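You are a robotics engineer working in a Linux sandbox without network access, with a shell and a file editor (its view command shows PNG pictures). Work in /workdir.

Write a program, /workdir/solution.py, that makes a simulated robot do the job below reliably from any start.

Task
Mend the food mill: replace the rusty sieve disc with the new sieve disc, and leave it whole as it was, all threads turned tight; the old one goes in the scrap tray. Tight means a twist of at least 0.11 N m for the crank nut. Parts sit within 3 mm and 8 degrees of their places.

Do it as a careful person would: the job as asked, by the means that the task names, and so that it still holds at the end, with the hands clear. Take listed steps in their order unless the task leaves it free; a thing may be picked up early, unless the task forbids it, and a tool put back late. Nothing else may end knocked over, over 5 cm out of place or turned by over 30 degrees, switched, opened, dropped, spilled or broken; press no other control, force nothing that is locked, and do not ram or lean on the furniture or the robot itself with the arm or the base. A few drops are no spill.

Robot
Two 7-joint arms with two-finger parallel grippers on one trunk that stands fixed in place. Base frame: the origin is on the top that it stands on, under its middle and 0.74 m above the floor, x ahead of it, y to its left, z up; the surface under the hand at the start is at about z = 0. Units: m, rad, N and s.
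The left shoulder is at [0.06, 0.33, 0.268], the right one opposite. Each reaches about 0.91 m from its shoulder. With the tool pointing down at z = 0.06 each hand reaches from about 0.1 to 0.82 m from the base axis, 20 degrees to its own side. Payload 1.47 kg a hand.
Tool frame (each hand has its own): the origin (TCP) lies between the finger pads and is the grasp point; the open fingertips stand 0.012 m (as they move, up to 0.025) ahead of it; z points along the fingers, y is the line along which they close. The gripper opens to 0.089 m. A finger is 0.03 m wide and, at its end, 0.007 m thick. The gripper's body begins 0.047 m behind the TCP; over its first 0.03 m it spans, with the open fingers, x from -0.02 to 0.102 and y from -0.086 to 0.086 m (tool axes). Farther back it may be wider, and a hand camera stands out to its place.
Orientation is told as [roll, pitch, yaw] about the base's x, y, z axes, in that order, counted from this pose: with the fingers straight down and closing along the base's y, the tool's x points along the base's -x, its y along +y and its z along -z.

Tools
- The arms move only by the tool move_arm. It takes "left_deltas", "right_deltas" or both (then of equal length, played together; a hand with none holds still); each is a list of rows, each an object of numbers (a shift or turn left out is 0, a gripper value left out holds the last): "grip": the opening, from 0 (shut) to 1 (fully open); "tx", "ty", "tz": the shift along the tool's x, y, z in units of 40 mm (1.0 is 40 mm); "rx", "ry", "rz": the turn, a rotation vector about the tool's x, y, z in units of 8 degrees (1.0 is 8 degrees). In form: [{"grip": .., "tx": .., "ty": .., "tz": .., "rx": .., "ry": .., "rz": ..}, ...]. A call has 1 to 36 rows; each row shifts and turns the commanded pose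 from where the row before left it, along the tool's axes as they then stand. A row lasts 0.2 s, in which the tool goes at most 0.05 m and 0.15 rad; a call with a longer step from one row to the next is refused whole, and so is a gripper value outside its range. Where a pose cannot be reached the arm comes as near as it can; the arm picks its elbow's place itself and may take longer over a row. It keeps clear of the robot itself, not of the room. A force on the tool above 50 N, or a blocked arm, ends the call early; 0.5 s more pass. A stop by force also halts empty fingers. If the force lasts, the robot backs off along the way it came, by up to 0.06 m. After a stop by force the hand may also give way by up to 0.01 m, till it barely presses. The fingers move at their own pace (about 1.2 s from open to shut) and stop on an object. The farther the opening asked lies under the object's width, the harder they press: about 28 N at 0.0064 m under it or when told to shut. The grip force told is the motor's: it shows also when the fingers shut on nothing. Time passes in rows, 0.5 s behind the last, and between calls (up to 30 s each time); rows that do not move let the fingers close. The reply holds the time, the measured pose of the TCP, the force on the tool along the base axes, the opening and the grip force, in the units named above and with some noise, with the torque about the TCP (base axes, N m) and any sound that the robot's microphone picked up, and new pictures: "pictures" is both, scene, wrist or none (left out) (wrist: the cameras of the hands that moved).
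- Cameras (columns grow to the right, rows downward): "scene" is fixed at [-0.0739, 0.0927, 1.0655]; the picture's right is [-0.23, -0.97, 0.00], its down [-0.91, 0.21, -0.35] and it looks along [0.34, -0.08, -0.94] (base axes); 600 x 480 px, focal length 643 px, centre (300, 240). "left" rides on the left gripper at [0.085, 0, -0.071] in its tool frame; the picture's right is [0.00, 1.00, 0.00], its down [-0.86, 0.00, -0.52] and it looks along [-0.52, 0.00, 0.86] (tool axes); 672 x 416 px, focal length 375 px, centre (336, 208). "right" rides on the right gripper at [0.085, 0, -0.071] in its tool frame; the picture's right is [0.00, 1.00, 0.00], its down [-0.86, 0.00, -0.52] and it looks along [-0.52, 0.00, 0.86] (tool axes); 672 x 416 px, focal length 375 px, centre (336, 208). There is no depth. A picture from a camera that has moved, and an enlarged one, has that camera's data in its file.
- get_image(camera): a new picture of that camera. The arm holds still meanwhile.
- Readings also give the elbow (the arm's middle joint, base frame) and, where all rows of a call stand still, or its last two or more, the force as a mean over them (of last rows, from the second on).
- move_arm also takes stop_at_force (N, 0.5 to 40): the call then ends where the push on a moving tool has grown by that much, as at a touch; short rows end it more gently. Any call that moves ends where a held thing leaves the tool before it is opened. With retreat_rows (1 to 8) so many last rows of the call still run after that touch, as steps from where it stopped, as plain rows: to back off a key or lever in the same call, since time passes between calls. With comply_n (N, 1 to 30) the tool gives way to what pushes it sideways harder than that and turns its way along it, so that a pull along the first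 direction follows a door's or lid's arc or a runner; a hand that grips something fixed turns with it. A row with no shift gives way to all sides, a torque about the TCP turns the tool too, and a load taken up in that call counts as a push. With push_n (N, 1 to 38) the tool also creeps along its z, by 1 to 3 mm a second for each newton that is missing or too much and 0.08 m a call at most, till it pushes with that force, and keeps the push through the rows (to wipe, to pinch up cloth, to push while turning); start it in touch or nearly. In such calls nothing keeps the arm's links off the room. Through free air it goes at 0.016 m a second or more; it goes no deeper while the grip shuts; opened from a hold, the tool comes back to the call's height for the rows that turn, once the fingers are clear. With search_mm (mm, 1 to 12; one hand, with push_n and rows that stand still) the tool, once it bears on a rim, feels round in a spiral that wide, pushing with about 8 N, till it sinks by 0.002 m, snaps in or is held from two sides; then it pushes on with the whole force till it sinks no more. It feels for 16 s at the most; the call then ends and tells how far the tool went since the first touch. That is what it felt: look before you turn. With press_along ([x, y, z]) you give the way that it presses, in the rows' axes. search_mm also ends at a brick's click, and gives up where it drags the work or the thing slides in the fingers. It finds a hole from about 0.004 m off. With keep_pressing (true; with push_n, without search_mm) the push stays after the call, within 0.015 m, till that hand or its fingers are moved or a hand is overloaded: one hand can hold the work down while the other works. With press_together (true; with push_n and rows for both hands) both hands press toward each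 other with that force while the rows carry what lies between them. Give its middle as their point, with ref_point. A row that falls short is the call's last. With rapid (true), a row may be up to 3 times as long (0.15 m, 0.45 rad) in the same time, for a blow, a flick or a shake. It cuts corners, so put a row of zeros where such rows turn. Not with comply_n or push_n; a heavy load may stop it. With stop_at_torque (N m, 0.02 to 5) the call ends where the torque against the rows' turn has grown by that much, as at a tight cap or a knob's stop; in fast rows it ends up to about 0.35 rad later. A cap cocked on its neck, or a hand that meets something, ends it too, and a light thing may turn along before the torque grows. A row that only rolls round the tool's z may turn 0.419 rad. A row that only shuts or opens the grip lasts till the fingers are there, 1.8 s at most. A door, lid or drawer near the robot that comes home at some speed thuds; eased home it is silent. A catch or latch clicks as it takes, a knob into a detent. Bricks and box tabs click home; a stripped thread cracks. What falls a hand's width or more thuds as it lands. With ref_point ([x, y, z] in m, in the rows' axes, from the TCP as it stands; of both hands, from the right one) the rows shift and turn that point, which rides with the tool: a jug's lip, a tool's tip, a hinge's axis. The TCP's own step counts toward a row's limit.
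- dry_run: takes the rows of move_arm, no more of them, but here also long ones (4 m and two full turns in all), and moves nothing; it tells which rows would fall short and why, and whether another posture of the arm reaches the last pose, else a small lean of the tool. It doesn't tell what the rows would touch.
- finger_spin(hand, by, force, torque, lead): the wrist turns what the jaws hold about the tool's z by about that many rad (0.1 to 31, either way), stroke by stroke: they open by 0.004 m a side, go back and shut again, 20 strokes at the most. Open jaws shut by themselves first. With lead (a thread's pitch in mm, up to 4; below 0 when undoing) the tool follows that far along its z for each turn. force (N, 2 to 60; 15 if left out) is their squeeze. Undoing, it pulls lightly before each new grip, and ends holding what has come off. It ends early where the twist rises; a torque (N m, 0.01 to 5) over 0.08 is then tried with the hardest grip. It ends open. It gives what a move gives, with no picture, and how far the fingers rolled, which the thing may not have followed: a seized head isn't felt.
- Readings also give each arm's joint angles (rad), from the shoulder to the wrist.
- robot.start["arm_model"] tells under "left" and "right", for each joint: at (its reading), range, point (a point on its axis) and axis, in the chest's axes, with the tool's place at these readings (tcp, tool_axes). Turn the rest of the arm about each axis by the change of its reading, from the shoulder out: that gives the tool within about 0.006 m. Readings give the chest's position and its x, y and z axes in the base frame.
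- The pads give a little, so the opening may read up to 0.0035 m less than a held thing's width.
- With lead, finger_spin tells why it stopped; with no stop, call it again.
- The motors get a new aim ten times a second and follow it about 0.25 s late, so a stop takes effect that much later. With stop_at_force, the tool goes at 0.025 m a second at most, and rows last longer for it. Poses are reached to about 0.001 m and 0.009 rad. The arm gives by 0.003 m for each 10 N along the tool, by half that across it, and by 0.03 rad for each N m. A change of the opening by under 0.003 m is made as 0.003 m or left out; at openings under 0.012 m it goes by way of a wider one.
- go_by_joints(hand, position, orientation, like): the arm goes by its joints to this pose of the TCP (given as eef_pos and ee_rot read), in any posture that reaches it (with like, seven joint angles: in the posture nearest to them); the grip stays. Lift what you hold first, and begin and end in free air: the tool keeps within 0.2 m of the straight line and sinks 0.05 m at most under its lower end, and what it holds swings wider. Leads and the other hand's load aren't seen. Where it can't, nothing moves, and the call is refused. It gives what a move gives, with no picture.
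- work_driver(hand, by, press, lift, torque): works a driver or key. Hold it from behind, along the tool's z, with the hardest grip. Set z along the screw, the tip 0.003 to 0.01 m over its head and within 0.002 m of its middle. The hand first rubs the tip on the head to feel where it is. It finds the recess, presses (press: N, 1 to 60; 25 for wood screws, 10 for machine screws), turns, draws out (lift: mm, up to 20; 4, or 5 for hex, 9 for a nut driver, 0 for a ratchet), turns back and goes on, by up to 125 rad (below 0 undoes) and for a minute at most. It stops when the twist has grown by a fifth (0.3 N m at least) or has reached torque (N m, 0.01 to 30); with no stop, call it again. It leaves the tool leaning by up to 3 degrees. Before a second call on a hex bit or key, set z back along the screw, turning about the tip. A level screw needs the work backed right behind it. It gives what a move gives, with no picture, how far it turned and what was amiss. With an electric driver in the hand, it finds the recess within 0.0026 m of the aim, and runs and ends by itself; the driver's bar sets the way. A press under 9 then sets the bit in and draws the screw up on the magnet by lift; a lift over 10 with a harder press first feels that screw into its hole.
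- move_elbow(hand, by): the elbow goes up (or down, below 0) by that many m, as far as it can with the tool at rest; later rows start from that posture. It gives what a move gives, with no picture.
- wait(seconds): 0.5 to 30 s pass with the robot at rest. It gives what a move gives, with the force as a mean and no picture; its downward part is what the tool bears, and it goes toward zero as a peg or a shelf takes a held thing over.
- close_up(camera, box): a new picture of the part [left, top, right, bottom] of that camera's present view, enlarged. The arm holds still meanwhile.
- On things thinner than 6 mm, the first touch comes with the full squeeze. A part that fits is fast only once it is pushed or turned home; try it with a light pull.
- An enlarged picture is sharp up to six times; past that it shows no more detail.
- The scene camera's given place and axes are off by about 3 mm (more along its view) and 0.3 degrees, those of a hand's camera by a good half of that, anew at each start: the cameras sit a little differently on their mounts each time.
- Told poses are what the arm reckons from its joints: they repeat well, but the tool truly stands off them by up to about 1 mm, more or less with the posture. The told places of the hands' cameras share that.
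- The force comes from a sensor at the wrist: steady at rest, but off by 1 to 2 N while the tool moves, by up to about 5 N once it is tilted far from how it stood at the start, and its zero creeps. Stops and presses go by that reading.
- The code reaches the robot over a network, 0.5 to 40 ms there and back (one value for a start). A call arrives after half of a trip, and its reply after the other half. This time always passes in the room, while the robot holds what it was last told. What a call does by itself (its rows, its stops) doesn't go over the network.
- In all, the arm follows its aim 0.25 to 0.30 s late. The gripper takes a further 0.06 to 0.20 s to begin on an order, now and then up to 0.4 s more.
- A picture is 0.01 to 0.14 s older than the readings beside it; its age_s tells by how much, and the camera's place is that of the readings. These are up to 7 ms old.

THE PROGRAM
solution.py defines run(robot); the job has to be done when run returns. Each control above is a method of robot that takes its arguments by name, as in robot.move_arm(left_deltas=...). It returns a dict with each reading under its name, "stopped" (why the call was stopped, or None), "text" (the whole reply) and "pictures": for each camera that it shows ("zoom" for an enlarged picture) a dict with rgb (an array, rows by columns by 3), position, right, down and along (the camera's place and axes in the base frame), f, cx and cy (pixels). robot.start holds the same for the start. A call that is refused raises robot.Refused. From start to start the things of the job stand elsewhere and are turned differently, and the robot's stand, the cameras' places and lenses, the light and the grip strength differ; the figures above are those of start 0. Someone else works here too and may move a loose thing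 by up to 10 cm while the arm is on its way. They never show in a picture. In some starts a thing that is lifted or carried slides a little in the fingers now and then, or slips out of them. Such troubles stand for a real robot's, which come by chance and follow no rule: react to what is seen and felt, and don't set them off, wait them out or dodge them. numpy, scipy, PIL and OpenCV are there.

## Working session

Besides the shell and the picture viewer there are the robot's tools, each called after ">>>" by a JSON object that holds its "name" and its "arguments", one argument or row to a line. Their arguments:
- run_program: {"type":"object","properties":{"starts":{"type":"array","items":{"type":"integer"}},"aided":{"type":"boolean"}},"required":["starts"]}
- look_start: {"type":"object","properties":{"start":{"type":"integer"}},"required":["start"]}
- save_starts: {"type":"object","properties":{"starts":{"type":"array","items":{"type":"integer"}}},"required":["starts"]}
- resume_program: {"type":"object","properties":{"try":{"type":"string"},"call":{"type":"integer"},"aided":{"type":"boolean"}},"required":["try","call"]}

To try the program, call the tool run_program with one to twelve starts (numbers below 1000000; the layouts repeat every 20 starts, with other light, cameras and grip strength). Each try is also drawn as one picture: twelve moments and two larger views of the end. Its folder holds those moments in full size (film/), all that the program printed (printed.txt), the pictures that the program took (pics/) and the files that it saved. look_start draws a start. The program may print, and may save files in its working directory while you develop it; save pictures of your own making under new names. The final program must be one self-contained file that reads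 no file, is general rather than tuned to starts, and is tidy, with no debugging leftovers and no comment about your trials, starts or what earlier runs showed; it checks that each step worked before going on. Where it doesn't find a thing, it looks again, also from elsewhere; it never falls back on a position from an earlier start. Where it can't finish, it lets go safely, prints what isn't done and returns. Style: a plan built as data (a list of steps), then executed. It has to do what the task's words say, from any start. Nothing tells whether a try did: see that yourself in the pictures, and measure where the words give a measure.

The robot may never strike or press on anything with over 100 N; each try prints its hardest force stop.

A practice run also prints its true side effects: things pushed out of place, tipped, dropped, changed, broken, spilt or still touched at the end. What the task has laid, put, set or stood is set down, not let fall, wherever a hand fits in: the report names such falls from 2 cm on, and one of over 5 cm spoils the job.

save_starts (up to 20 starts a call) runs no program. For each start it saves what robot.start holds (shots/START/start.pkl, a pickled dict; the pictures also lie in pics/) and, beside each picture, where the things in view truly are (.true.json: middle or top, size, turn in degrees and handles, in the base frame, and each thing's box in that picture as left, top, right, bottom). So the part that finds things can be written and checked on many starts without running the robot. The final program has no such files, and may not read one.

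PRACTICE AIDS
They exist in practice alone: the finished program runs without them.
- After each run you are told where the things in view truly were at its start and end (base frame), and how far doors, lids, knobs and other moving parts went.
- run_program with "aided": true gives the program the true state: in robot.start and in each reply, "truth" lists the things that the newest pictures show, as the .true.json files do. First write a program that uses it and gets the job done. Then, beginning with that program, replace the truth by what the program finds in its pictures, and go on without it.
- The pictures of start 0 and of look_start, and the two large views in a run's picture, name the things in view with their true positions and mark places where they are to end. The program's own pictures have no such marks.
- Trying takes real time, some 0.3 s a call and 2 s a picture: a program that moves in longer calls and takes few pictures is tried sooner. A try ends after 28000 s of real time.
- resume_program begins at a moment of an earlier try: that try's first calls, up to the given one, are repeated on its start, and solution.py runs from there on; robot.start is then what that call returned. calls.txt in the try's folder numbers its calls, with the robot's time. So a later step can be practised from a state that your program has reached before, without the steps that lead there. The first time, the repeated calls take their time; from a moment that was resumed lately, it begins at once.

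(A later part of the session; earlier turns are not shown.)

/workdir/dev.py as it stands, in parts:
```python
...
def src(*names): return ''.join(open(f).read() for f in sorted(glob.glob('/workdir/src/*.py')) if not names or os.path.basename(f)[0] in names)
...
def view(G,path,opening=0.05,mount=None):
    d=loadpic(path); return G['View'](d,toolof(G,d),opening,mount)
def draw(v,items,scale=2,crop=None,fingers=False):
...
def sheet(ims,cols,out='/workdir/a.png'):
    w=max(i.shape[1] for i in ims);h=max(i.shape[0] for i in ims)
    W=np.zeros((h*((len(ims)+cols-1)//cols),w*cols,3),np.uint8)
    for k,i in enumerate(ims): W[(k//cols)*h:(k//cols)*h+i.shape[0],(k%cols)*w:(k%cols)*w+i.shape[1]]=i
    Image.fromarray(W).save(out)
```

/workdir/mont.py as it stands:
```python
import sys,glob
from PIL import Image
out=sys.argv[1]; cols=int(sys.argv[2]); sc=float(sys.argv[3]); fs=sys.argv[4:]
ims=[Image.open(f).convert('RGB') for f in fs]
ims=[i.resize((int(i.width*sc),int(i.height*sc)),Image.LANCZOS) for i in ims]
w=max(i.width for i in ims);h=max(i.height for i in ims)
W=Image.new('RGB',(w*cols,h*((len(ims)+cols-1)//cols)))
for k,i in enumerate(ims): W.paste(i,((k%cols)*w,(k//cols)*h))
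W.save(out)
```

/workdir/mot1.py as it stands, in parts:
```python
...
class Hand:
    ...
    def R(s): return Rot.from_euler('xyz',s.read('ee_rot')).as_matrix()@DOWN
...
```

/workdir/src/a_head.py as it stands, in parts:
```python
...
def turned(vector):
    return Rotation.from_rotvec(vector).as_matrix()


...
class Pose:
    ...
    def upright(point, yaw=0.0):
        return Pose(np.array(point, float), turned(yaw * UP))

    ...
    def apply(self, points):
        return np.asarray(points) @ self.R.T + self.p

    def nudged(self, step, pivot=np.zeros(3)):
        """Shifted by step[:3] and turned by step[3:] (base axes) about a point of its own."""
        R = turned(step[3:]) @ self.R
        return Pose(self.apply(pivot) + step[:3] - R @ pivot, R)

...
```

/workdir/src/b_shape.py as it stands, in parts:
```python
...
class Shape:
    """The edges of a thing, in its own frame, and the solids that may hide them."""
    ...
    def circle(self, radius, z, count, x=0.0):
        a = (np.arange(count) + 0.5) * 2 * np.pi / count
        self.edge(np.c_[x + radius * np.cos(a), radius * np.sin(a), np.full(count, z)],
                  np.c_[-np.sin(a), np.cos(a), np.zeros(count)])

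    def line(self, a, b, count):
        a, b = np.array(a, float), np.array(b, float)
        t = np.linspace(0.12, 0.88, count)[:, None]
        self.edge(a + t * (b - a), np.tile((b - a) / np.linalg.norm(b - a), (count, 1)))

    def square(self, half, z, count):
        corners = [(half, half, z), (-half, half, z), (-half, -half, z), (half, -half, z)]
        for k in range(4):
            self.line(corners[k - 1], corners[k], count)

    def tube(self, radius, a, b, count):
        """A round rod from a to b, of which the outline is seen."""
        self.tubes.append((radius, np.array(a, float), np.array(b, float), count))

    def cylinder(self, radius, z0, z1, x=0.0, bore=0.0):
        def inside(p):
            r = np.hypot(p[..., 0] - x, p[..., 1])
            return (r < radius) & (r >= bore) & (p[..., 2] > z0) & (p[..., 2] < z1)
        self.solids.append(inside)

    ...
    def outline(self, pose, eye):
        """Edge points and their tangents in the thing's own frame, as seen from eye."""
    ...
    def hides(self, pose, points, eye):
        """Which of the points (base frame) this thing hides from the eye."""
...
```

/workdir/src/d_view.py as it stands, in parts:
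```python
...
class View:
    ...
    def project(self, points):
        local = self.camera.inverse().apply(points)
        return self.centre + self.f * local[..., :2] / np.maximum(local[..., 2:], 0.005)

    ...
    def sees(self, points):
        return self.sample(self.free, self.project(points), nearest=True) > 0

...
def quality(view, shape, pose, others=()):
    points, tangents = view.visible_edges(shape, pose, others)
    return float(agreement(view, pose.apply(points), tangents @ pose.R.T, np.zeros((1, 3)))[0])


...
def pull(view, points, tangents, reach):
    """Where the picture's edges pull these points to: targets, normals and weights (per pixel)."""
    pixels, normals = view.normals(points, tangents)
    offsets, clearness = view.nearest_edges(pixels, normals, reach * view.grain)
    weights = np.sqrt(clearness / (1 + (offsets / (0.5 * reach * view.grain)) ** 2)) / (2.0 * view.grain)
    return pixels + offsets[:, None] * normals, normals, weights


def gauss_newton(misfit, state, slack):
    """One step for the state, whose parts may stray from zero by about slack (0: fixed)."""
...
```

```bash
cd /workdir && ls runs runs/011_start2 runs/011_start2/pics | head -150; python3 -c "
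import json
L=json.load(open('runs/011_start2/log.json'))
for e in L: print(e['n'],e['tag'],e['hand'],e['p'],e['open'])
"
```

```text
runs:
002_start12
003_start9
004_start9
005_start9
006_start9
007_start9
008_start9
009_start9
010_start16
011_start2
012_start19
012_start3
012_start5

runs/011_start2:
calls.txt
film
film.png
log.json
pics
printed.txt
solution.py

runs/011_start2/pics:
000_left.json
000_left.png
000_right.json
000_right.png
000_scene.json
000_scene.png
002_left.json
002_left.png
005_left.json
005_left.png
009_right.json
009_right.png
011_right.json
011_right.png
014_right.json
014_right.png
016_right.json
016_right.png
019_right.json
019_right.png
022_right.json
022_right.png
031_right.json
031_right.png
034_right.json
034_right.png
039_right.json
039_right.png
043_right.json
043_right.png
048_right.json
048_right.png
052_right.json
052_right.png
057_right.json
057_right.png
061_right.json
061_right.png
066_right.json
066_right.png
069_right.json
069_right.png
073_right.json
073_right.png
078_left.json
078_left.png
080_left.json
080_left.png
082_left.json
082_left.png
085_left.json
085_left.png
090_left.json
090_left.png
093_left.json
093_left.png
096_left.json
096_left.png
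100_left.json
100_left.png
105_right.json
105_right.png
108_right.json
108_right.png
111_right.json
111_right.png
114_right.json
114_right.png
116_right.json
116_right.png
120_right.json
120_right.png
123_right.json
123_right.png
127_right.json
127_right.png
129_right.json
129_right.png
131_right.json
131_right.png
134_right.json
134_right.png
138_right.json
138_right.png
140_right.json
140_right.png
143_right.json
143_right.png
146_right.json
146_right.png
152_right.json
152_right.png
156_right.json
156_right.png
158_right.json
158_right.png
161_right.json
161_right.png
164_right.json
164_right.png
167_right.json
167_right.png
169_right.json
169_right.png
172_right.json
172_right.png
176_right.json
176_right.png
178_right.json
178_right.png
181_right.json
181_right.png
185_right.json
185_right.png
187_right.json
187_right.png
189_right.json
189_right.png
196_right.json
196_right.png
2 survey left [0.3793, 0.2992, 0.4198] 0.0888
4 survey left [0.3303, 0.2208, 0.4202] 0.0888
7 survey right [0.3799, -0.3007, 0.4201] 0.0888
9 survey right [0.3296, -0.2195, 0.4198] 0.0888
11 mill right [0.3089, -0.0897, 0.24] 0.0599
13 mill right [0.3093, -0.0905, 0.1698] 0.0599
15 mill right [0.3084, -0.0901, 0.22] 0.0599
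17 nut right [0.3082, -0.0899, 0.1702] 0.05
23 lifted right [0.3051, -0.0983, 0.1879] 0.0278
26 arrived right [0.48, -0.3504, 0.0571] 0.0278
30 parked right [0.4802, -0.3493, 0.1398] 0.05
34 crank right [0.3086, -0.0905, 0.1701] 0.0548
38 lifted right [0.3063, -0.0984, 0.1816] 0.0329
42 arrived right [0.3696, -0.46, 0.0579] 0.0329
46 parked right [0.3698, -0.4595, 0.1402] 0.0496
50 paddle right [0.306, -0.0974, 0.1698] 0.0448
54 lifted right [0.3066, -0.0973, 0.1942] 0.0218
57 arrived right [0.5102, -0.4891, 0.0946] 0.0218
61 parked right [0.5103, -0.4905, 0.1401] 0.0503
65 mill left [0.3076, -0.0967, 0.2399] 0.0599
67 mill left [0.3064, -0.0973, 0.1697] 0.0599
69 mill left [0.3067, -0.0974, 0.2199] 0.0599
71 rusty left [0.3072, -0.0977, 0.1693] 0.04
76 lifted left [0.3068, -0.097, 0.1803] 0.0215
79 tray left [0.2493, 0.3198, 0.12] 0.0215
81 tray low left [0.2509, 0.3196, 0.0749] 0.0215
85 in tray left [0.2504, 0.3196, 0.1803] 0.0396
90 pick sieve disc right [0.3314, -0.3132, 0.1051] 0.0451
92 at sieve disc right [0.3321, -0.3132, 0.0352] 0.0451
95 lifted right [0.3316, -0.3133, 0.0855] 0.0211
98 over post right [0.3072, -0.0965, 0.1891] 0.0211
100 aim right [0.3056, -0.0982, 0.1594] 0.0211
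103 down right [0.3065, -0.098, 0.0739] 0.0211
106 disc in right [0.306, -0.0978, 0.1942] 0.0396
110 pick mill paddle right [0.5096, -0.49, 0.134] 0.0444
112 pick mill paddle right [0.5973, -0.4825, 0.1342] 0.0444
114 at mill paddle right [0.597, -0.4832, 0.0644] 0.0444
117 lifted right [0.5972, -0.4824, 0.1136] 0.0218
120 over post right [0.3053, -0.0979, 0.1883] 0.0218
122 aim right [0.3058, -0.0973, 0.1753] 0.0218
125 down right [0.3062, -0.0971, 0.0999] 0.0218
128 paddle in right [0.3067, -0.0969, 0.1695] 0.0403
133 paddle in right [0.3061, -0.0973, 0.1705] 0.0348
137 pick mill crank right [0.3724, -0.4659, 0.0985] 0.0548
139 at mill crank right [0.3724, -0.4648, 0.0277] 0.0548
142 lifted right [0.3718, -0.4661, 0.0784] 0.0329
145 over post right [0.3083, -0.0969, 0.189] 0.0329
147 aim right [0.3059, -0.0976, 0.152] 0.0329
149 down right [0.3063, -0.0977, 0.1221] 0.0329
152 crank in right [0.3061, -0.0966, 0.1701] 0.0496
156 pick crank nut right [0.4813, -0.3532, 0.0985] 0.0496
158 at crank nut right [0.4808, -0.3515, 0.0277] 0.0496
161 lifted right [0.481, -0.3522, 0.0784] 0.0278
164 over post right [0.3059, -0.0974, 0.1895] 0.0278
166 aim right [0.3073, -0.0974, 0.1558] 0.0278
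168 down right [0.3059, -0.0972, 0.1438] 0.0278
173 done right [0.3049, -0.0976, 0.1701] 0.0422
```

View /workdir/start0/pics/000_scene.png

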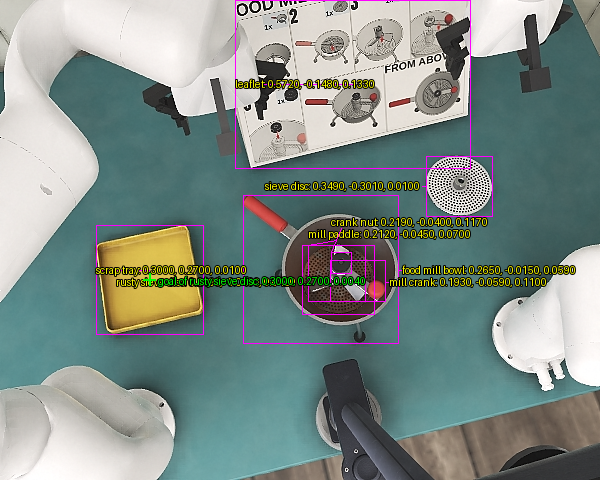

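```bash
cd /workdir && P=runs/011_start2/pics; python3 mont.py a.png 3 0.8 $P/002_left.png $P/005_left.png $P/009_right.png $P/011_right.png $P/014_right.png $P/022_right.png $P/031_right.png $P/039_right.png $P/043_right.png $P/048_right.png $P/057_right.png $P/061_right.png;  python3 mont.py b.png 3 0.8 $P/085_left.png $P/090_left.png $P/105_right.png $P/111_right.png $P/116_right.png $P/129_right.png $P/140_right.png $P/146_right.png $P/156_right.png $P/169_right.png $P/178_right.png $P/187_right.png
```

```text
(no output)
```

View /workdir/a.png

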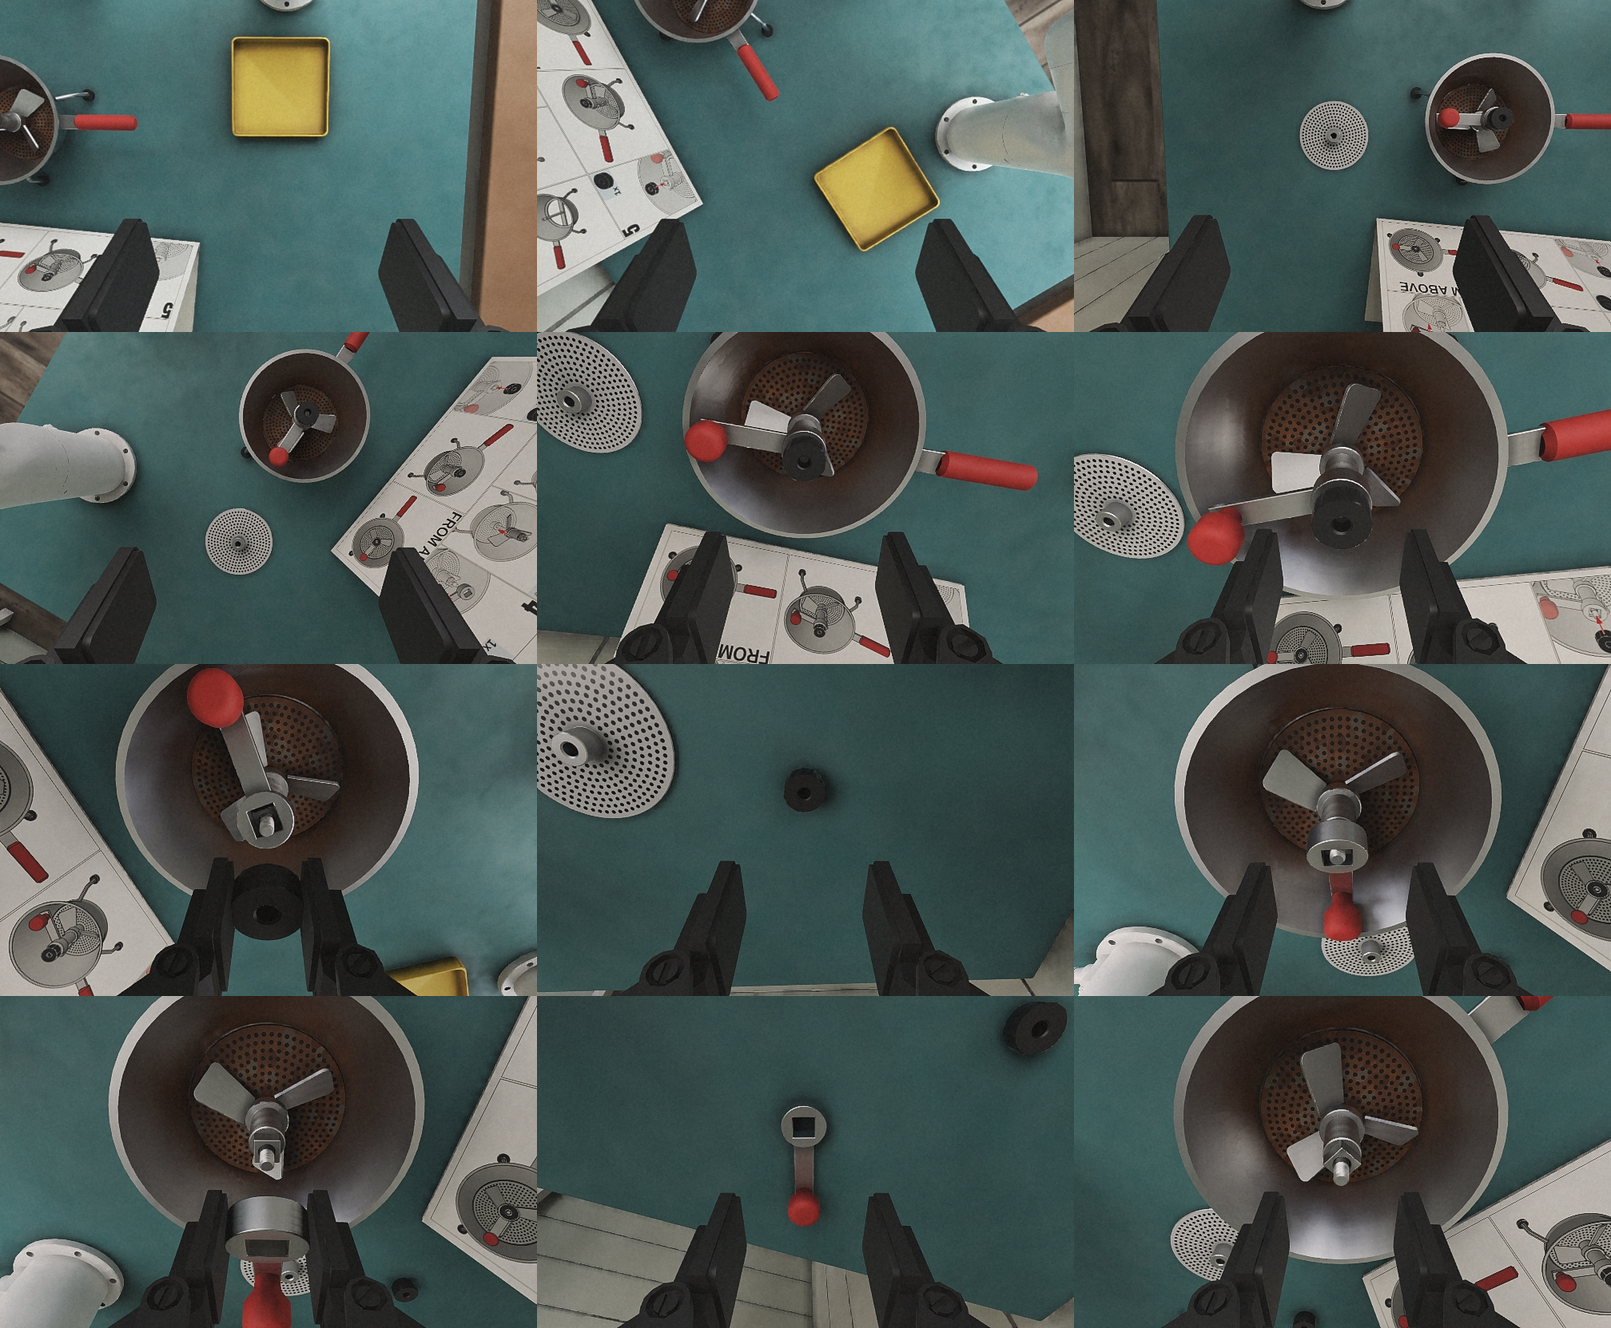

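View /workdir/b.png

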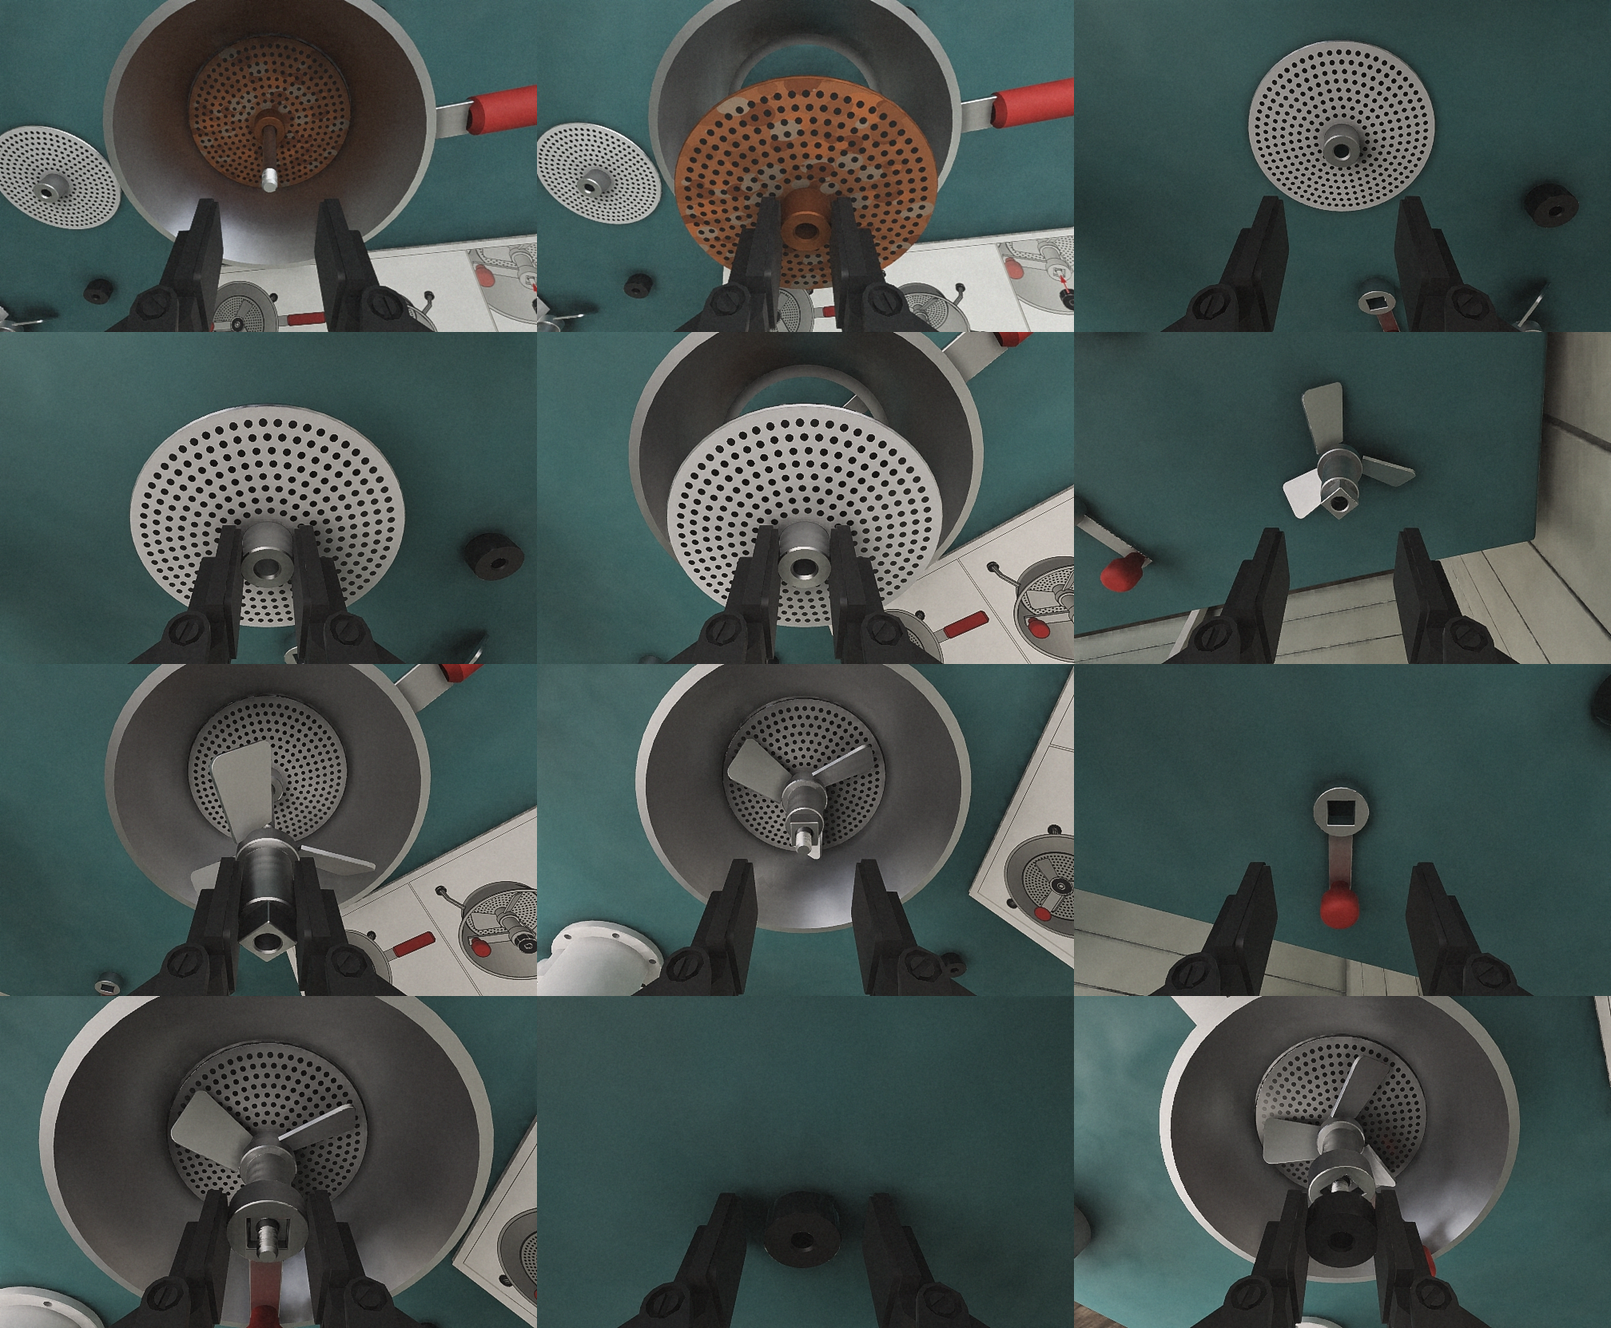

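```bash
cd /workdir && ls runs/005_start9/pics runs/006_start9/pics runs/007_start9/pics runs/009_start9/pics | grep png | tr '\n' ' '; python3 mont.py a.png 3 0.8 runs/005_start9/pics/040_*.png runs/005_start9/pics/044_*.png runs/005_start9/pics/048_*.png runs/005_start9/pics/055_*.png runs/006_start9/pics/069_*.png runs/006_start9/pics/073_*.png runs/006_start9/pics/087_*.png runs/006_start9/pics/090_*.png runs/006_start9/pics/099_*.png
```

```text
031_zoom.png 036_right.png 039_right.png 040_zoom.png 043_right.png 044_zoom.png 047_right.png 048_zoom.png 050_right.png 052_right.png 054_right.png 055_zoom.png 057_zoom.png 059_right.png 062_right.png 065_right.png 068_right.png 069_zoom.png 072_right.png 073_zoom.png 076_right.png 079_right.png 083_right.png 086_right.png 087_zoom.png 089_right.png 090_zoom.png 094_right.png 095_zoom.png 098_right.png 099_zoom.png 101_zoom.png 127_left.png 131_left.png 132_scene.png 134_left.png 136_left.png 137_zoom.png 141_left.png 144_left.png 147_right.png 148_zoom.png 185_right.png 189_right.png 190_zoom.png 193_right.png 195_right.png 199_right.png 203_right.png 204_zoom.png 206_right.png 207_zoom.png 210_right.png 211_zoom.png 214_right.png 221_right.png 222_zoom.png 224_right.png 225_zoom.png 228_right.png 231_right.png 234_right.png 236_right.png 
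```

View /workdir/a.png

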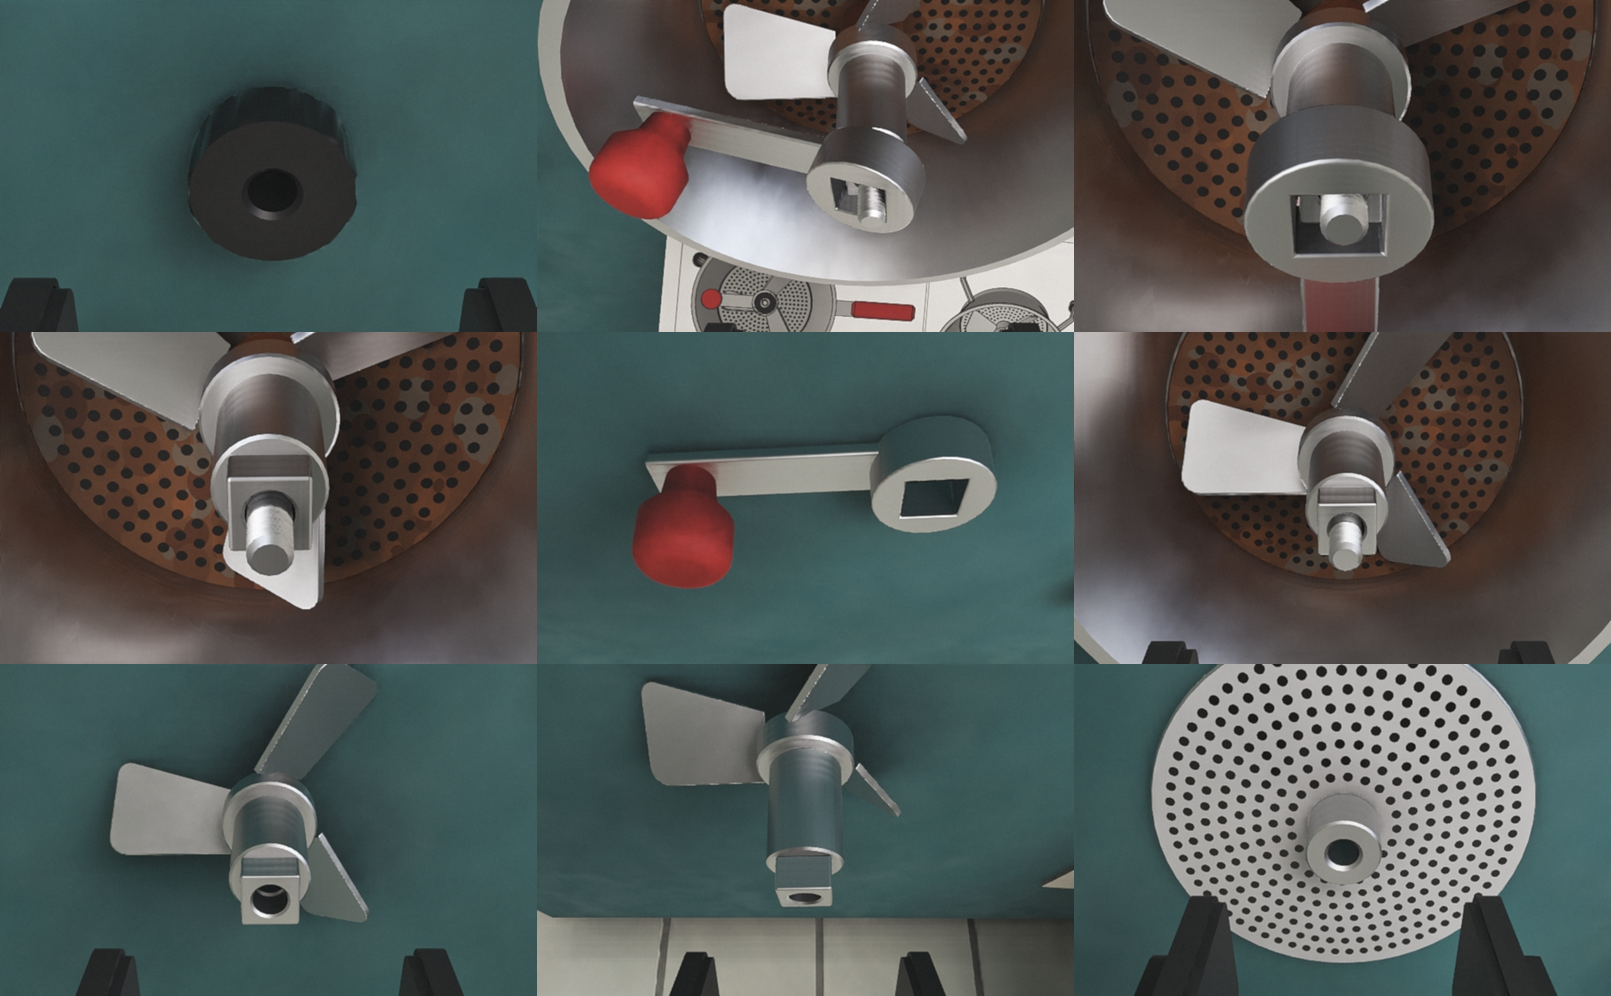

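```bash
cd /workdir && python3 -c "
import json,glob,collections
S=collections.defaultdict(set)
for f in glob.glob('shots/*/pics/*.true.json'):
    d=json.load(open(f)); d=d if isinstance(d,list) else d.get('things',d)
    for t in d: S[t['name']].add(tuple(t['size']))
for k,v in S.items(): print(k,v)
"; cat runs/006_start9/printed.txt | head -60; cat runs/005_start9/printed.txt | head -40
```

```text
food mill bowl {(0.292, 0.2, 0.118)}
sieve disc {(0.119, 0.119, 0.02)}
mill paddle {(0.088, 0.099, 0.068)}
mill crank {(0.096, 0.033, 0.034)}
crank nut {(0.03, 0.03, 0.017)}
rusty sieve disc {(0.119, 0.119, 0.02)}
leaflet {(0.42, 0.193, 0.265)}
scrap tray {(0.16, 0.16, 0.02)}
scrap tray inside {(0.15, 0.15)}
go right [ 0.35 -0.36  0.19] -> [ 0.3492 -0.3595  0.1896] [0.003, -0.334, -1.524] F [-0.1, 0.1, 0.0] open 0.0328 stop None
     mill crank [0.352, -0.398, 0.179] -86.0 5 [0.158, 0.2]
go right [ 0.35 -0.36  0.05] -> [ 0.3502 -0.3597  0.05  ] [0.003, -0.334, -1.524] F [-0.1, -0.1, -0.4] open 0.0328 stop None
go right [ 0.35  -0.36   0.015] -> [ 0.3508 -0.3598  0.0284] [0.002, -0.334, -1.524] F [0.0, 0.2, 0.5] open 0.0328 stop stopped in row 9 (right hand): the force on the tool changed by as much as was asked; the commanded pose now lies on the row's line, as far along as the tool got
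     mill crank [0.353, -0.398, 0.019] -86.0 2 [0.0, 0.038]
grip right 0.05 0.0496 0.0 [-0.2, -0.1, -0.1]
go right [ 0.35 -0.36  0.09] -> [ 0.35   -0.3602  0.0902] [0.005, -0.332, -1.522] F [-0.1, -0.4, 0.4] open 0.0496 stop None
     mill crank [0.353, -0.397, 0.017] -86.0 0 [0.0, 0.034]
go right [ 0.35 -0.4   0.09] -> [ 0.3494 -0.4     0.0894] [0.003, -0.605, -0.005] F [0.0, 0.1, 0.2] open 0.0496 stop None
     mill crank [0.353, -0.397, 0.017] -86.0 0 [0.0, 0.034]
go right [ 0.35 -0.36  0.2 ] -> [ 0.3503 -0.3602  0.2002] [-0.007, 0.0, 0.004] F [0.1, -0.1, -0.2] open 0.0496 stop None
go right [ 0.313  -0.0685  0.19  ] -> [ 0.3132 -0.0681  0.191 ] [0.005, 0.007, 0.054] F [0.0, -0.1, 0.2] open 0.0496 stop None
     mill paddle [0.313, -0.077, 0.07] -87.0 0 [0.036, 0.104]
go right [ 0.313  -0.0685  0.1   ] -> [ 0.313  -0.0682  0.1   ] [0.005, 0.007, 0.052] F [0.5, -0.3, 0.7] open 0.0496 stop None
grip right 0.0 0.022 27.8 [0.5, -0.2, 0.8]
     mill paddle [0.313, -0.077, 0.07] -87.0 0 [0.036, 0.104]
go right [ 0.313  -0.0685  0.2   ] -> [ 0.3134 -0.0683  0.2003] [0.005, 0.009, 0.054] F [-0.1, 0.1, -1.1] open 0.022 stop None
     food mill bowl [0.321, -0.017, 0.059] -90.0 0 [0.0, 0.119]
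     sieve disc [0.227, -0.27, 0.01] -167.0 0 [0.0, 0.02]
     mill paddle [0.313, -0.077, 0.17] -86.0 0 [0.136, 0.204]
     mill crank [0.353, -0.397, 0.017] -86.0 0 [0.0, 0.034]
     crank nut [0.42, -0.27, 0.009] -91.0 0 [0.0, 0.017]
     rusty sieve disc [0.313, -0.069, 0.042] -90.0 0 [0.032, 0.052]
go right [ 0.48 -0.38  0.2 ] -> [ 0.4794 -0.3803  0.2009] [0.005, 0.007, 0.054] F [0.1, 0.2, -0.8] open 0.022 stop None
go right [ 0.48 -0.38  0.08] -> [ 0.4802 -0.3806  0.0797] [0.005, 0.007, 0.052] F [0.2, -0.3, -0.9] open 0.022 stop None
go right [ 0.48 -0.38  0.05] -> [ 0.4806 -0.38    0.0646] [0.004, 0.005, 0.054] F [0.0, 0.5, 0.8] open 0.022 stop stopped in row 7 (right hand): the force on the tool changed by as much as was asked; the commanded pose now lies on the row's line, as far along as the tool got
     mill paddle [0.48, -0.389, 0.034] -87.0 0 [0.0, 0.068]
grip right 0.05 0.0504 0.1 [-0.2, 0.2, 0.5]
go right [ 0.48 -0.38  0.13] -> [ 0.48   -0.3807  0.1303] [0.004, 0.005, 0.054] F [-0.1, -0.1, 0.3] open 0.0504 stop None
     mill paddle [0.48, -0.389, 0.034] -86.0 0 [0.0, 0.068]
go right [ 0.48 -0.38  0.11] -> [ 0.4795 -0.3797  0.1094] [-0.003, -0.704, 0.0] F [0.0, 0.1, 0.3] open 0.0504 stop None
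     mill paddle [0.48, -0.389, 0.034] -86.0 0 [0.0, 0.068]
go right [ 0.48 -0.38  0.2 ] -> [ 0.4802 -0.3801  0.1998] [0.003, 0.002, 0.0] F [0.1, 0.3, 0.6] open 0.0504 stop None
go right [ 0.313  -0.0685  0.19  ] -> [ 0.3127 -0.0691  0.1904] [0.0, 0.0, 0.0] F [-0.2, -0.2, 0.5] open 0.0504 stop None
     food mill bowl [0.321, -0.017, 0.059] -90.0 0 [0.0, 0.119]
     sieve disc [0.227, -0.27, 0.01] -167.0 0 [0.0, 0.02]
     mill paddle [0.48, -0.389, 0.034] -86.0 0 [0.0, 0.068]
     mill crank [0.353, -0.397, 0.017] -86.0 0 [0.0, 0.034]
     crank nut [0.42, -0.27, 0.009] -91.0 0 [0.0, 0.017]
     rusty sieve disc [0.313, -0.069, 0.042] -90.0 0 [0.032, 0.052]
go right [ 0.227 -0.27   0.19 ] -> [ 0.2552 -0.203   0.19  ] [0.002, 0.0, -0.002] F [0.0, 0.0, 0.4] open 0.0504 stop None
go right [ 0.227 -0.27   0.08 ] -> [ 0.2268 -0.2695  0.08  ] [0.0, 0.0, -0.002] F [0.1, -0.3, 0.6] open 0.0504 stop None
     food mill bowl [0.321, -0.017, 0.059] -90.0 0 [0.0, 0.119]
     sieve disc [0.227, -0.27, 0.01] -167.0 0 [0.0, 0.02]
     mill paddle [0.48, -0.389, 0.034] -86.0 0 [0.0, 0.068]
     mill crank [0.353, -0.397, 0.017] -86.0 0 [0.0, 0.034]
     crank nut [0.42, -0.27, 0.009] -91.0 0 [0.0, 0.017]
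     rusty sieve disc [0.313, -0.069, 0.042] -90.0 0 [0.032, 0.052]
go right [ 0.42 -0.27  0.19] -> [ 0.4205 -0.269   0.1902] [-0.004, -0.004, 0.0] F [-0.2, -0.2, 0.2] open 0.03 stop None
go right [ 0.42  -0.27   0.045] -> [ 0.4196 -0.2695  0.0446] [-0.002, -0.002, 0.0] F [0.3, -0.1, 0.2] open 0.03 stop None
go right [ 0.42 -0.27  0.02] -> [ 0.4196 -0.2698  0.0293] [-0.002, -0.002, 0.0] F [0.2, -0.1, 0.7] open 0.03 stop stopped in row 8 (right hand): the force on the tool changed by as much as was asked; the commanded pose now lies on the row's line, as far along as the tool got
     crank nut [0.42, -0.27, 0.009] -91.0 0 [0.0, 0.017]
grip right 0.05 0.05 0.0 [0.3, -0.1, 0.1]
go right [ 0.42 -0.27  0.08] -> [ 0.4201 -0.2705  0.08  ] [0.0, -0.002, 0.0] F [0.1, -0.2, 0.2] open 0.05 stop None
     crank nut [0.42, -0.27, 0.009] -91.0 0 [0.0, 0.017]
go right [ 0.42 -0.27  0.2 ] -> [ 0.42   -0.2699  0.2001] [0.0, -0.002, 0.0] F [0.2, -0.2, 0.3] open 0.05 stop None
go right [ 0.283  -0.0685  0.19  ] -> [ 0.2822 -0.0689  0.1901] [-0.002, -0.494, 0.007] F [-0.1, -0.1, 0.2] open 0.05 stop None
     mill crank [0.314, -0.103, 0.104] -87.0 18 [0.073, 0.136]
go right [ 0.313  -0.0685  0.19  ] -> [ 0.313  -0.0683  0.1901] [0.005, 0.0, -1.522] F [0.2, -0.2, 0.3] open 0.05 stop None
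     mill crank [0.314, -0.103, 0.104] -87.0 18 [0.073, 0.136]
go right [ 0.313  -0.0695  0.124 ] -> [ 0.3138 -0.0696  0.1244] [0.003, 0.0, -1.522] F [0.2, -0.6, 0.6] open 0.05 stop None
     mill crank [0.314, -0.103, 0.104] -87.0 18 [0.073, 0.136]
grip right 0.0 0.0328 27.7 [0.2, -0.4, 0.8]
     mill crank [0.316, -0.103, 0.104] -87.0 19 [0.073, 0.136]
go right [ 0.313  -0.0695  0.19  ] -> [ 0.3135 -0.0704  0.191 ] [0.005, 0.0, -1.52] F [0.3, -0.4, -0.7] open 0.0328 stop None
     food mill bowl [0.321, -0.017, 0.059] -90.0 0 [0.0, 0.119]
     sieve disc [0.227, -0.27, 0.01] -167.0 0 [0.0, 0.02]
     mill paddle [0.313, -0.077, 0.07] -87.0 0 [0.036, 0.104]
     mill crank [0.315, -0.104, 0.171] -87.0 19 [0.139, 0.203]
     crank nut [0.42, -0.27, 0.009] -91.0 0 [0.0, 0.017]
     rusty sieve disc [0.313, -0.069, 0.042] -90.0 0 [0.032, 0.052]
```

```bash
cd /workdir && cat > t2.py <<'EOF'
from dev import *
exec(src('a','b','d')); G=globals()
m9=Pose(*pickle.load(open('m9r.pkl','rb'))); m2=Pose(*pickle.load(open('m2r.pkl','rb')))
def fitdims(make,dims,groups,dslack,pslack,reaches=(6,5,4,3,3,2,2,2,1.5,1.5),verbose=True):
    names=list(dims); d0=np.array([dims[k] for k in names]); nd=len(names)
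    x=np.zeros(nd+6*len(groups)); slack=np.r_[[dslack.get(k,0.002) for k in names],np.tile(pslack,len(groups))]
    def un(x): 
        sh=make(**dict(zip(names,d0+x[:nd]))); return sh,[g[1].nudged(x[nd+6*i:nd+6*i+6],sh.pivot) for i,g in enumerate(groups)]
    for reach in reaches:
        sh,poses=un(x); data=[]
        for i,g in enumerate(groups):
            for v in g[0]:
                P,T=sh.outline(poses[i],v.camera.p); W=poses[i].apply(P)
                k=v.sees(W)&~sh.hides(poses[i],W,v.camera.p)
                for o,w in (g[2] if len(g)>2 else ()): k&=~o.hides(w,W,v.camera.p)
                data.append((i,v,k,pull(v,W[k],T[k]@poses[i].R.T,reach)))
        def mis(x):
            sh,poses=un(x)
            return np.concatenate([((v.project(poses[i].apply(sh.outline(poses[i],v.camera.p)[0][k]))-t)*n).sum(1)*w for i,v,k,(t,n,w) in data])
        x=gauss_newton(mis,x,slack)
    sh,poses=un(x)
    print({k:round(float(a),4) for k,a in zip(names,d0+x[:nd])})
    for p,g in zip(poses,groups): print('  ',p.p.round(4),np.degrees(p.yaw).round(1),np.degrees(p.tilt).round(1),[round(quality(v,sh,p),2) for v in g[0]])
    return sh,poses
def paddle(rc,c0,c1,rs,s1,h,rb,b0,b1,w0,w1,bz,bt):
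    s=Shape(0.045); top=0.068
    s.circle(rc,c1,30); s.tube(rc,(0,0,c0),(0,0,c1),4); s.circle(rc,c0,30); s.tube(rs,(0,0,c1),(0,0,s1),10); s.circle(rs,s1,24)
    s.square(h,top,8); s.square(h,s1,5); s.circle(rb,top,16)
    for x in(-h,h):
        for y in (-h,h): s.line((x,y,s1),(x,y,top),3)
    s.cylinder(rc-.0004,c0,c1-.0003); s.cylinder(rs-.0004,c1-.001,s1-.0003); s.box([-h+.0003,-h+.0003,s1-.001],[h-.0003,h-.0003,top-.0003])
    for k in range(3):
        f=Pose.upright([0,0,bz],k*2*np.pi/3)@Pose(np.zeros(3),turned([bt,0,0]))
        c=f.apply([(b0,-w0,0),(b1,-w1,0),(b1,w1,0),(b0,w0,0)])
        s.line(c[0],c[1],10); s.line(c[1],c[2],6); s.line(c[2],c[3],10)
        s.box([b0,-w0,-0.0005],[b1-.001,w0,0.0005],f)
    return s
if __name__=='__main__':
    p='runs/006_start9/pics/'
    V=lambda n,o=.05,m=m9:view(G,n+'.png',o,m)
    dims=dict(rc=.015,c0=.016,c1=.026,rs=.011,s1=.058,h=.0078,rb=.005,b0=.014,b1=.053,w0=.009,w1=.016,bz=.012,bt=-0.8)
    vs=[V(p+'087_zoom'),V(p+'090_zoom')]
    ims=[]
    for bt in (-.8,.8):
        sh=paddle(**{**dims,'bt':bt}); pose=Pose.upright([0.4794,-0.380,0],np.radians(-86.5))
        ims+=[draw(v,[(sh,pose)],1) for v in vs]
    sheet(ims,2)
EOF
python3 t2.py
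```

```text
(no output)
```

View /workdir/a.png

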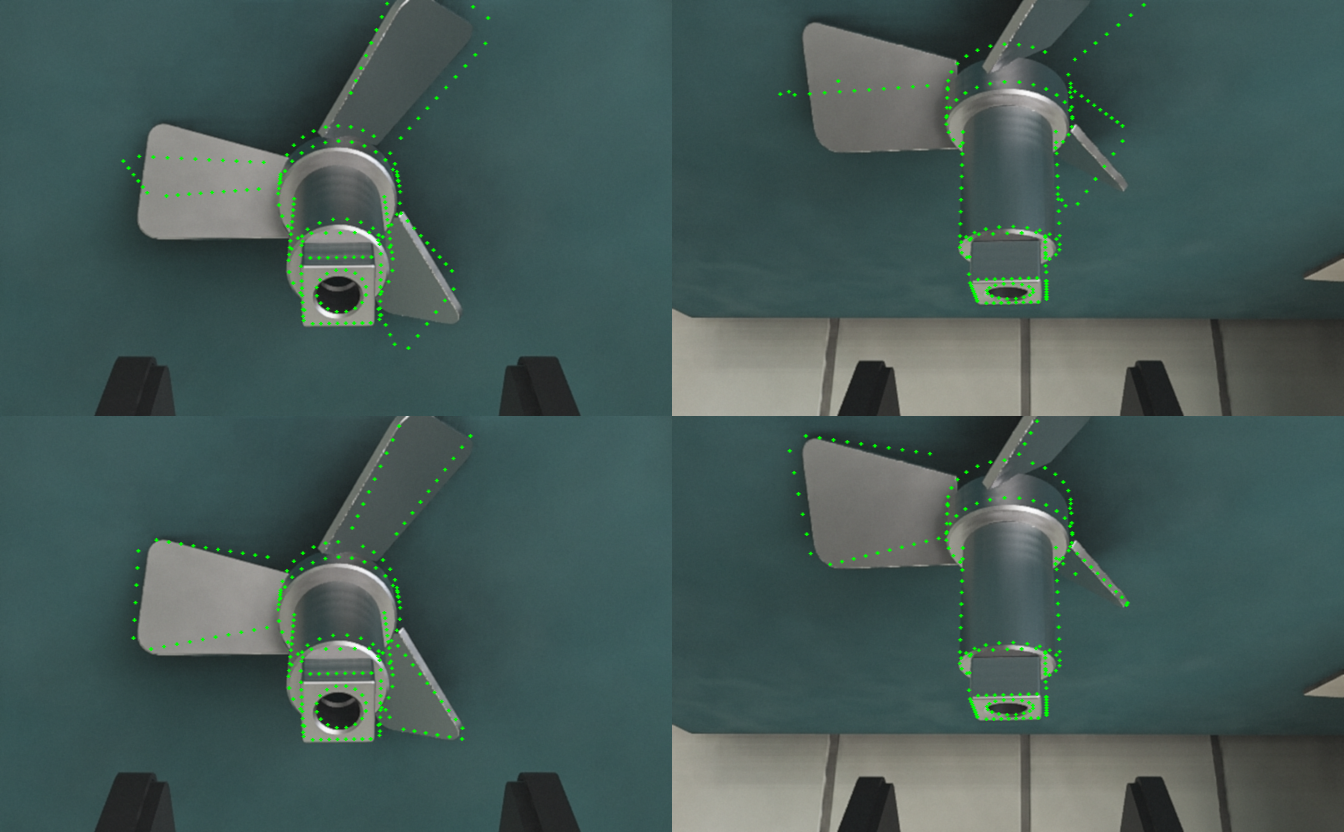

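```bash
cd /workdir && cat > t3.py <<'EOF'
from t2 import *
def paddle(rc,c0,c1,rs,s1,h,rb,b0,b1,l0,l1,u0,u1,bz,bt):
    s=Shape(0.045); top=0.068
    s.circle(rc,c1,30); s.tube(rc,(0,0,c0),(0,0,c1),4); s.circle(rc,c0,30); s.tube(rs,(0,0,c1),(0,0,s1),10); s.circle(rs,s1,24)
    s.square(h,top,8); s.square(h,s1,5); s.circle(rb,top,16)
    for x in(-h,h):
        for y in (-h,h): s.line((x,y,s1),(x,y,top),3)
    s.cylinder(rc-.0004,c0,c1-.0003); s.cylinder(rs-.0004,c1-.001,s1-.0003); s.box([-h+.0003,-h+.0003,s1-.001],[h-.0003,h-.0003,top-.0003])
    for k in range(3):
        f=Pose.upright([0,0,bz],k*2*np.pi/3)@Pose(np.zeros(3),turned([bt,0,0]))
        c=f.apply([(b0,l0,0),(b1,l1,0),(b1,u1,0),(b0,u0,0)])
        s.line(c[0],c[1],10); s.line(c[1],c[2],6); s.line(c[2],c[3],10)
        s.box([b0,l0+.002,-0.0005],[b1-.001,u0-.002,0.0005],f)
    return s
p='runs/006_start9/pics/'; q='runs/011_start2/pics/'
V=lambda n,o=.05,m=m9:view(G,n+'.png',o,m)
dims=dict(rc=.014,c0=.016,c1=.026,rs=.011,s1=.058,h=.0075,rb=.005,b0=.014,b1=.052,l0=-.012,l1=-.016,u0=.012,u1=.017,bz=.013,bt=0.8)
groups=[([V(p+'087_zoom'),V(p+'090_zoom')],Pose.upright([0.480,-0.380,0],np.radians(-86.5))),
 ([V(p+'073_zoom'),V('runs/005_start9/pics/055_zoom')],Pose.upright([0.313,-0.0685,0.036],np.radians(-87))),
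 ([V(q+'061_right',.045,m2),V(q+'048_right',.033,m2)],Pose.upright([0.3065,-0.0975,0.036],np.radians(-95)))]
sh,poses=fitdims(paddle,dims,groups[:2],dict(bt=.2,bz=.004,l0=.004,l1=.004,u0=.004,u1=.004,b0=0),[.003,.003,.001,0,0,.1])
sheet([draw(v,[(sh,p)],1) for g,p in zip(groups,poses) for v in g[0]],2)
EOF
python3 t3.py
```

```text
{'rc': 0.0148, 'c0': 0.0179, 'c1': 0.0265, 'rs': 0.0108, 's1': 0.0579, 'h': 0.0073, 'rb': 0.0044, 'b0': 0.014, 'b1': 0.0507, 'l0': -0.0101, 'l1': -0.0169, 'u0': 0.0149, 'u1': 0.0154, 'bz': 0.0136, 'bt': 0.7588}
   [ 4.806e-01 -3.805e-01  1.000e-04] -87.3 0.0 [0.69, 0.7]
   [ 0.3133 -0.0684  0.0344] -87.3 0.0 [0.68, 0.67]
```

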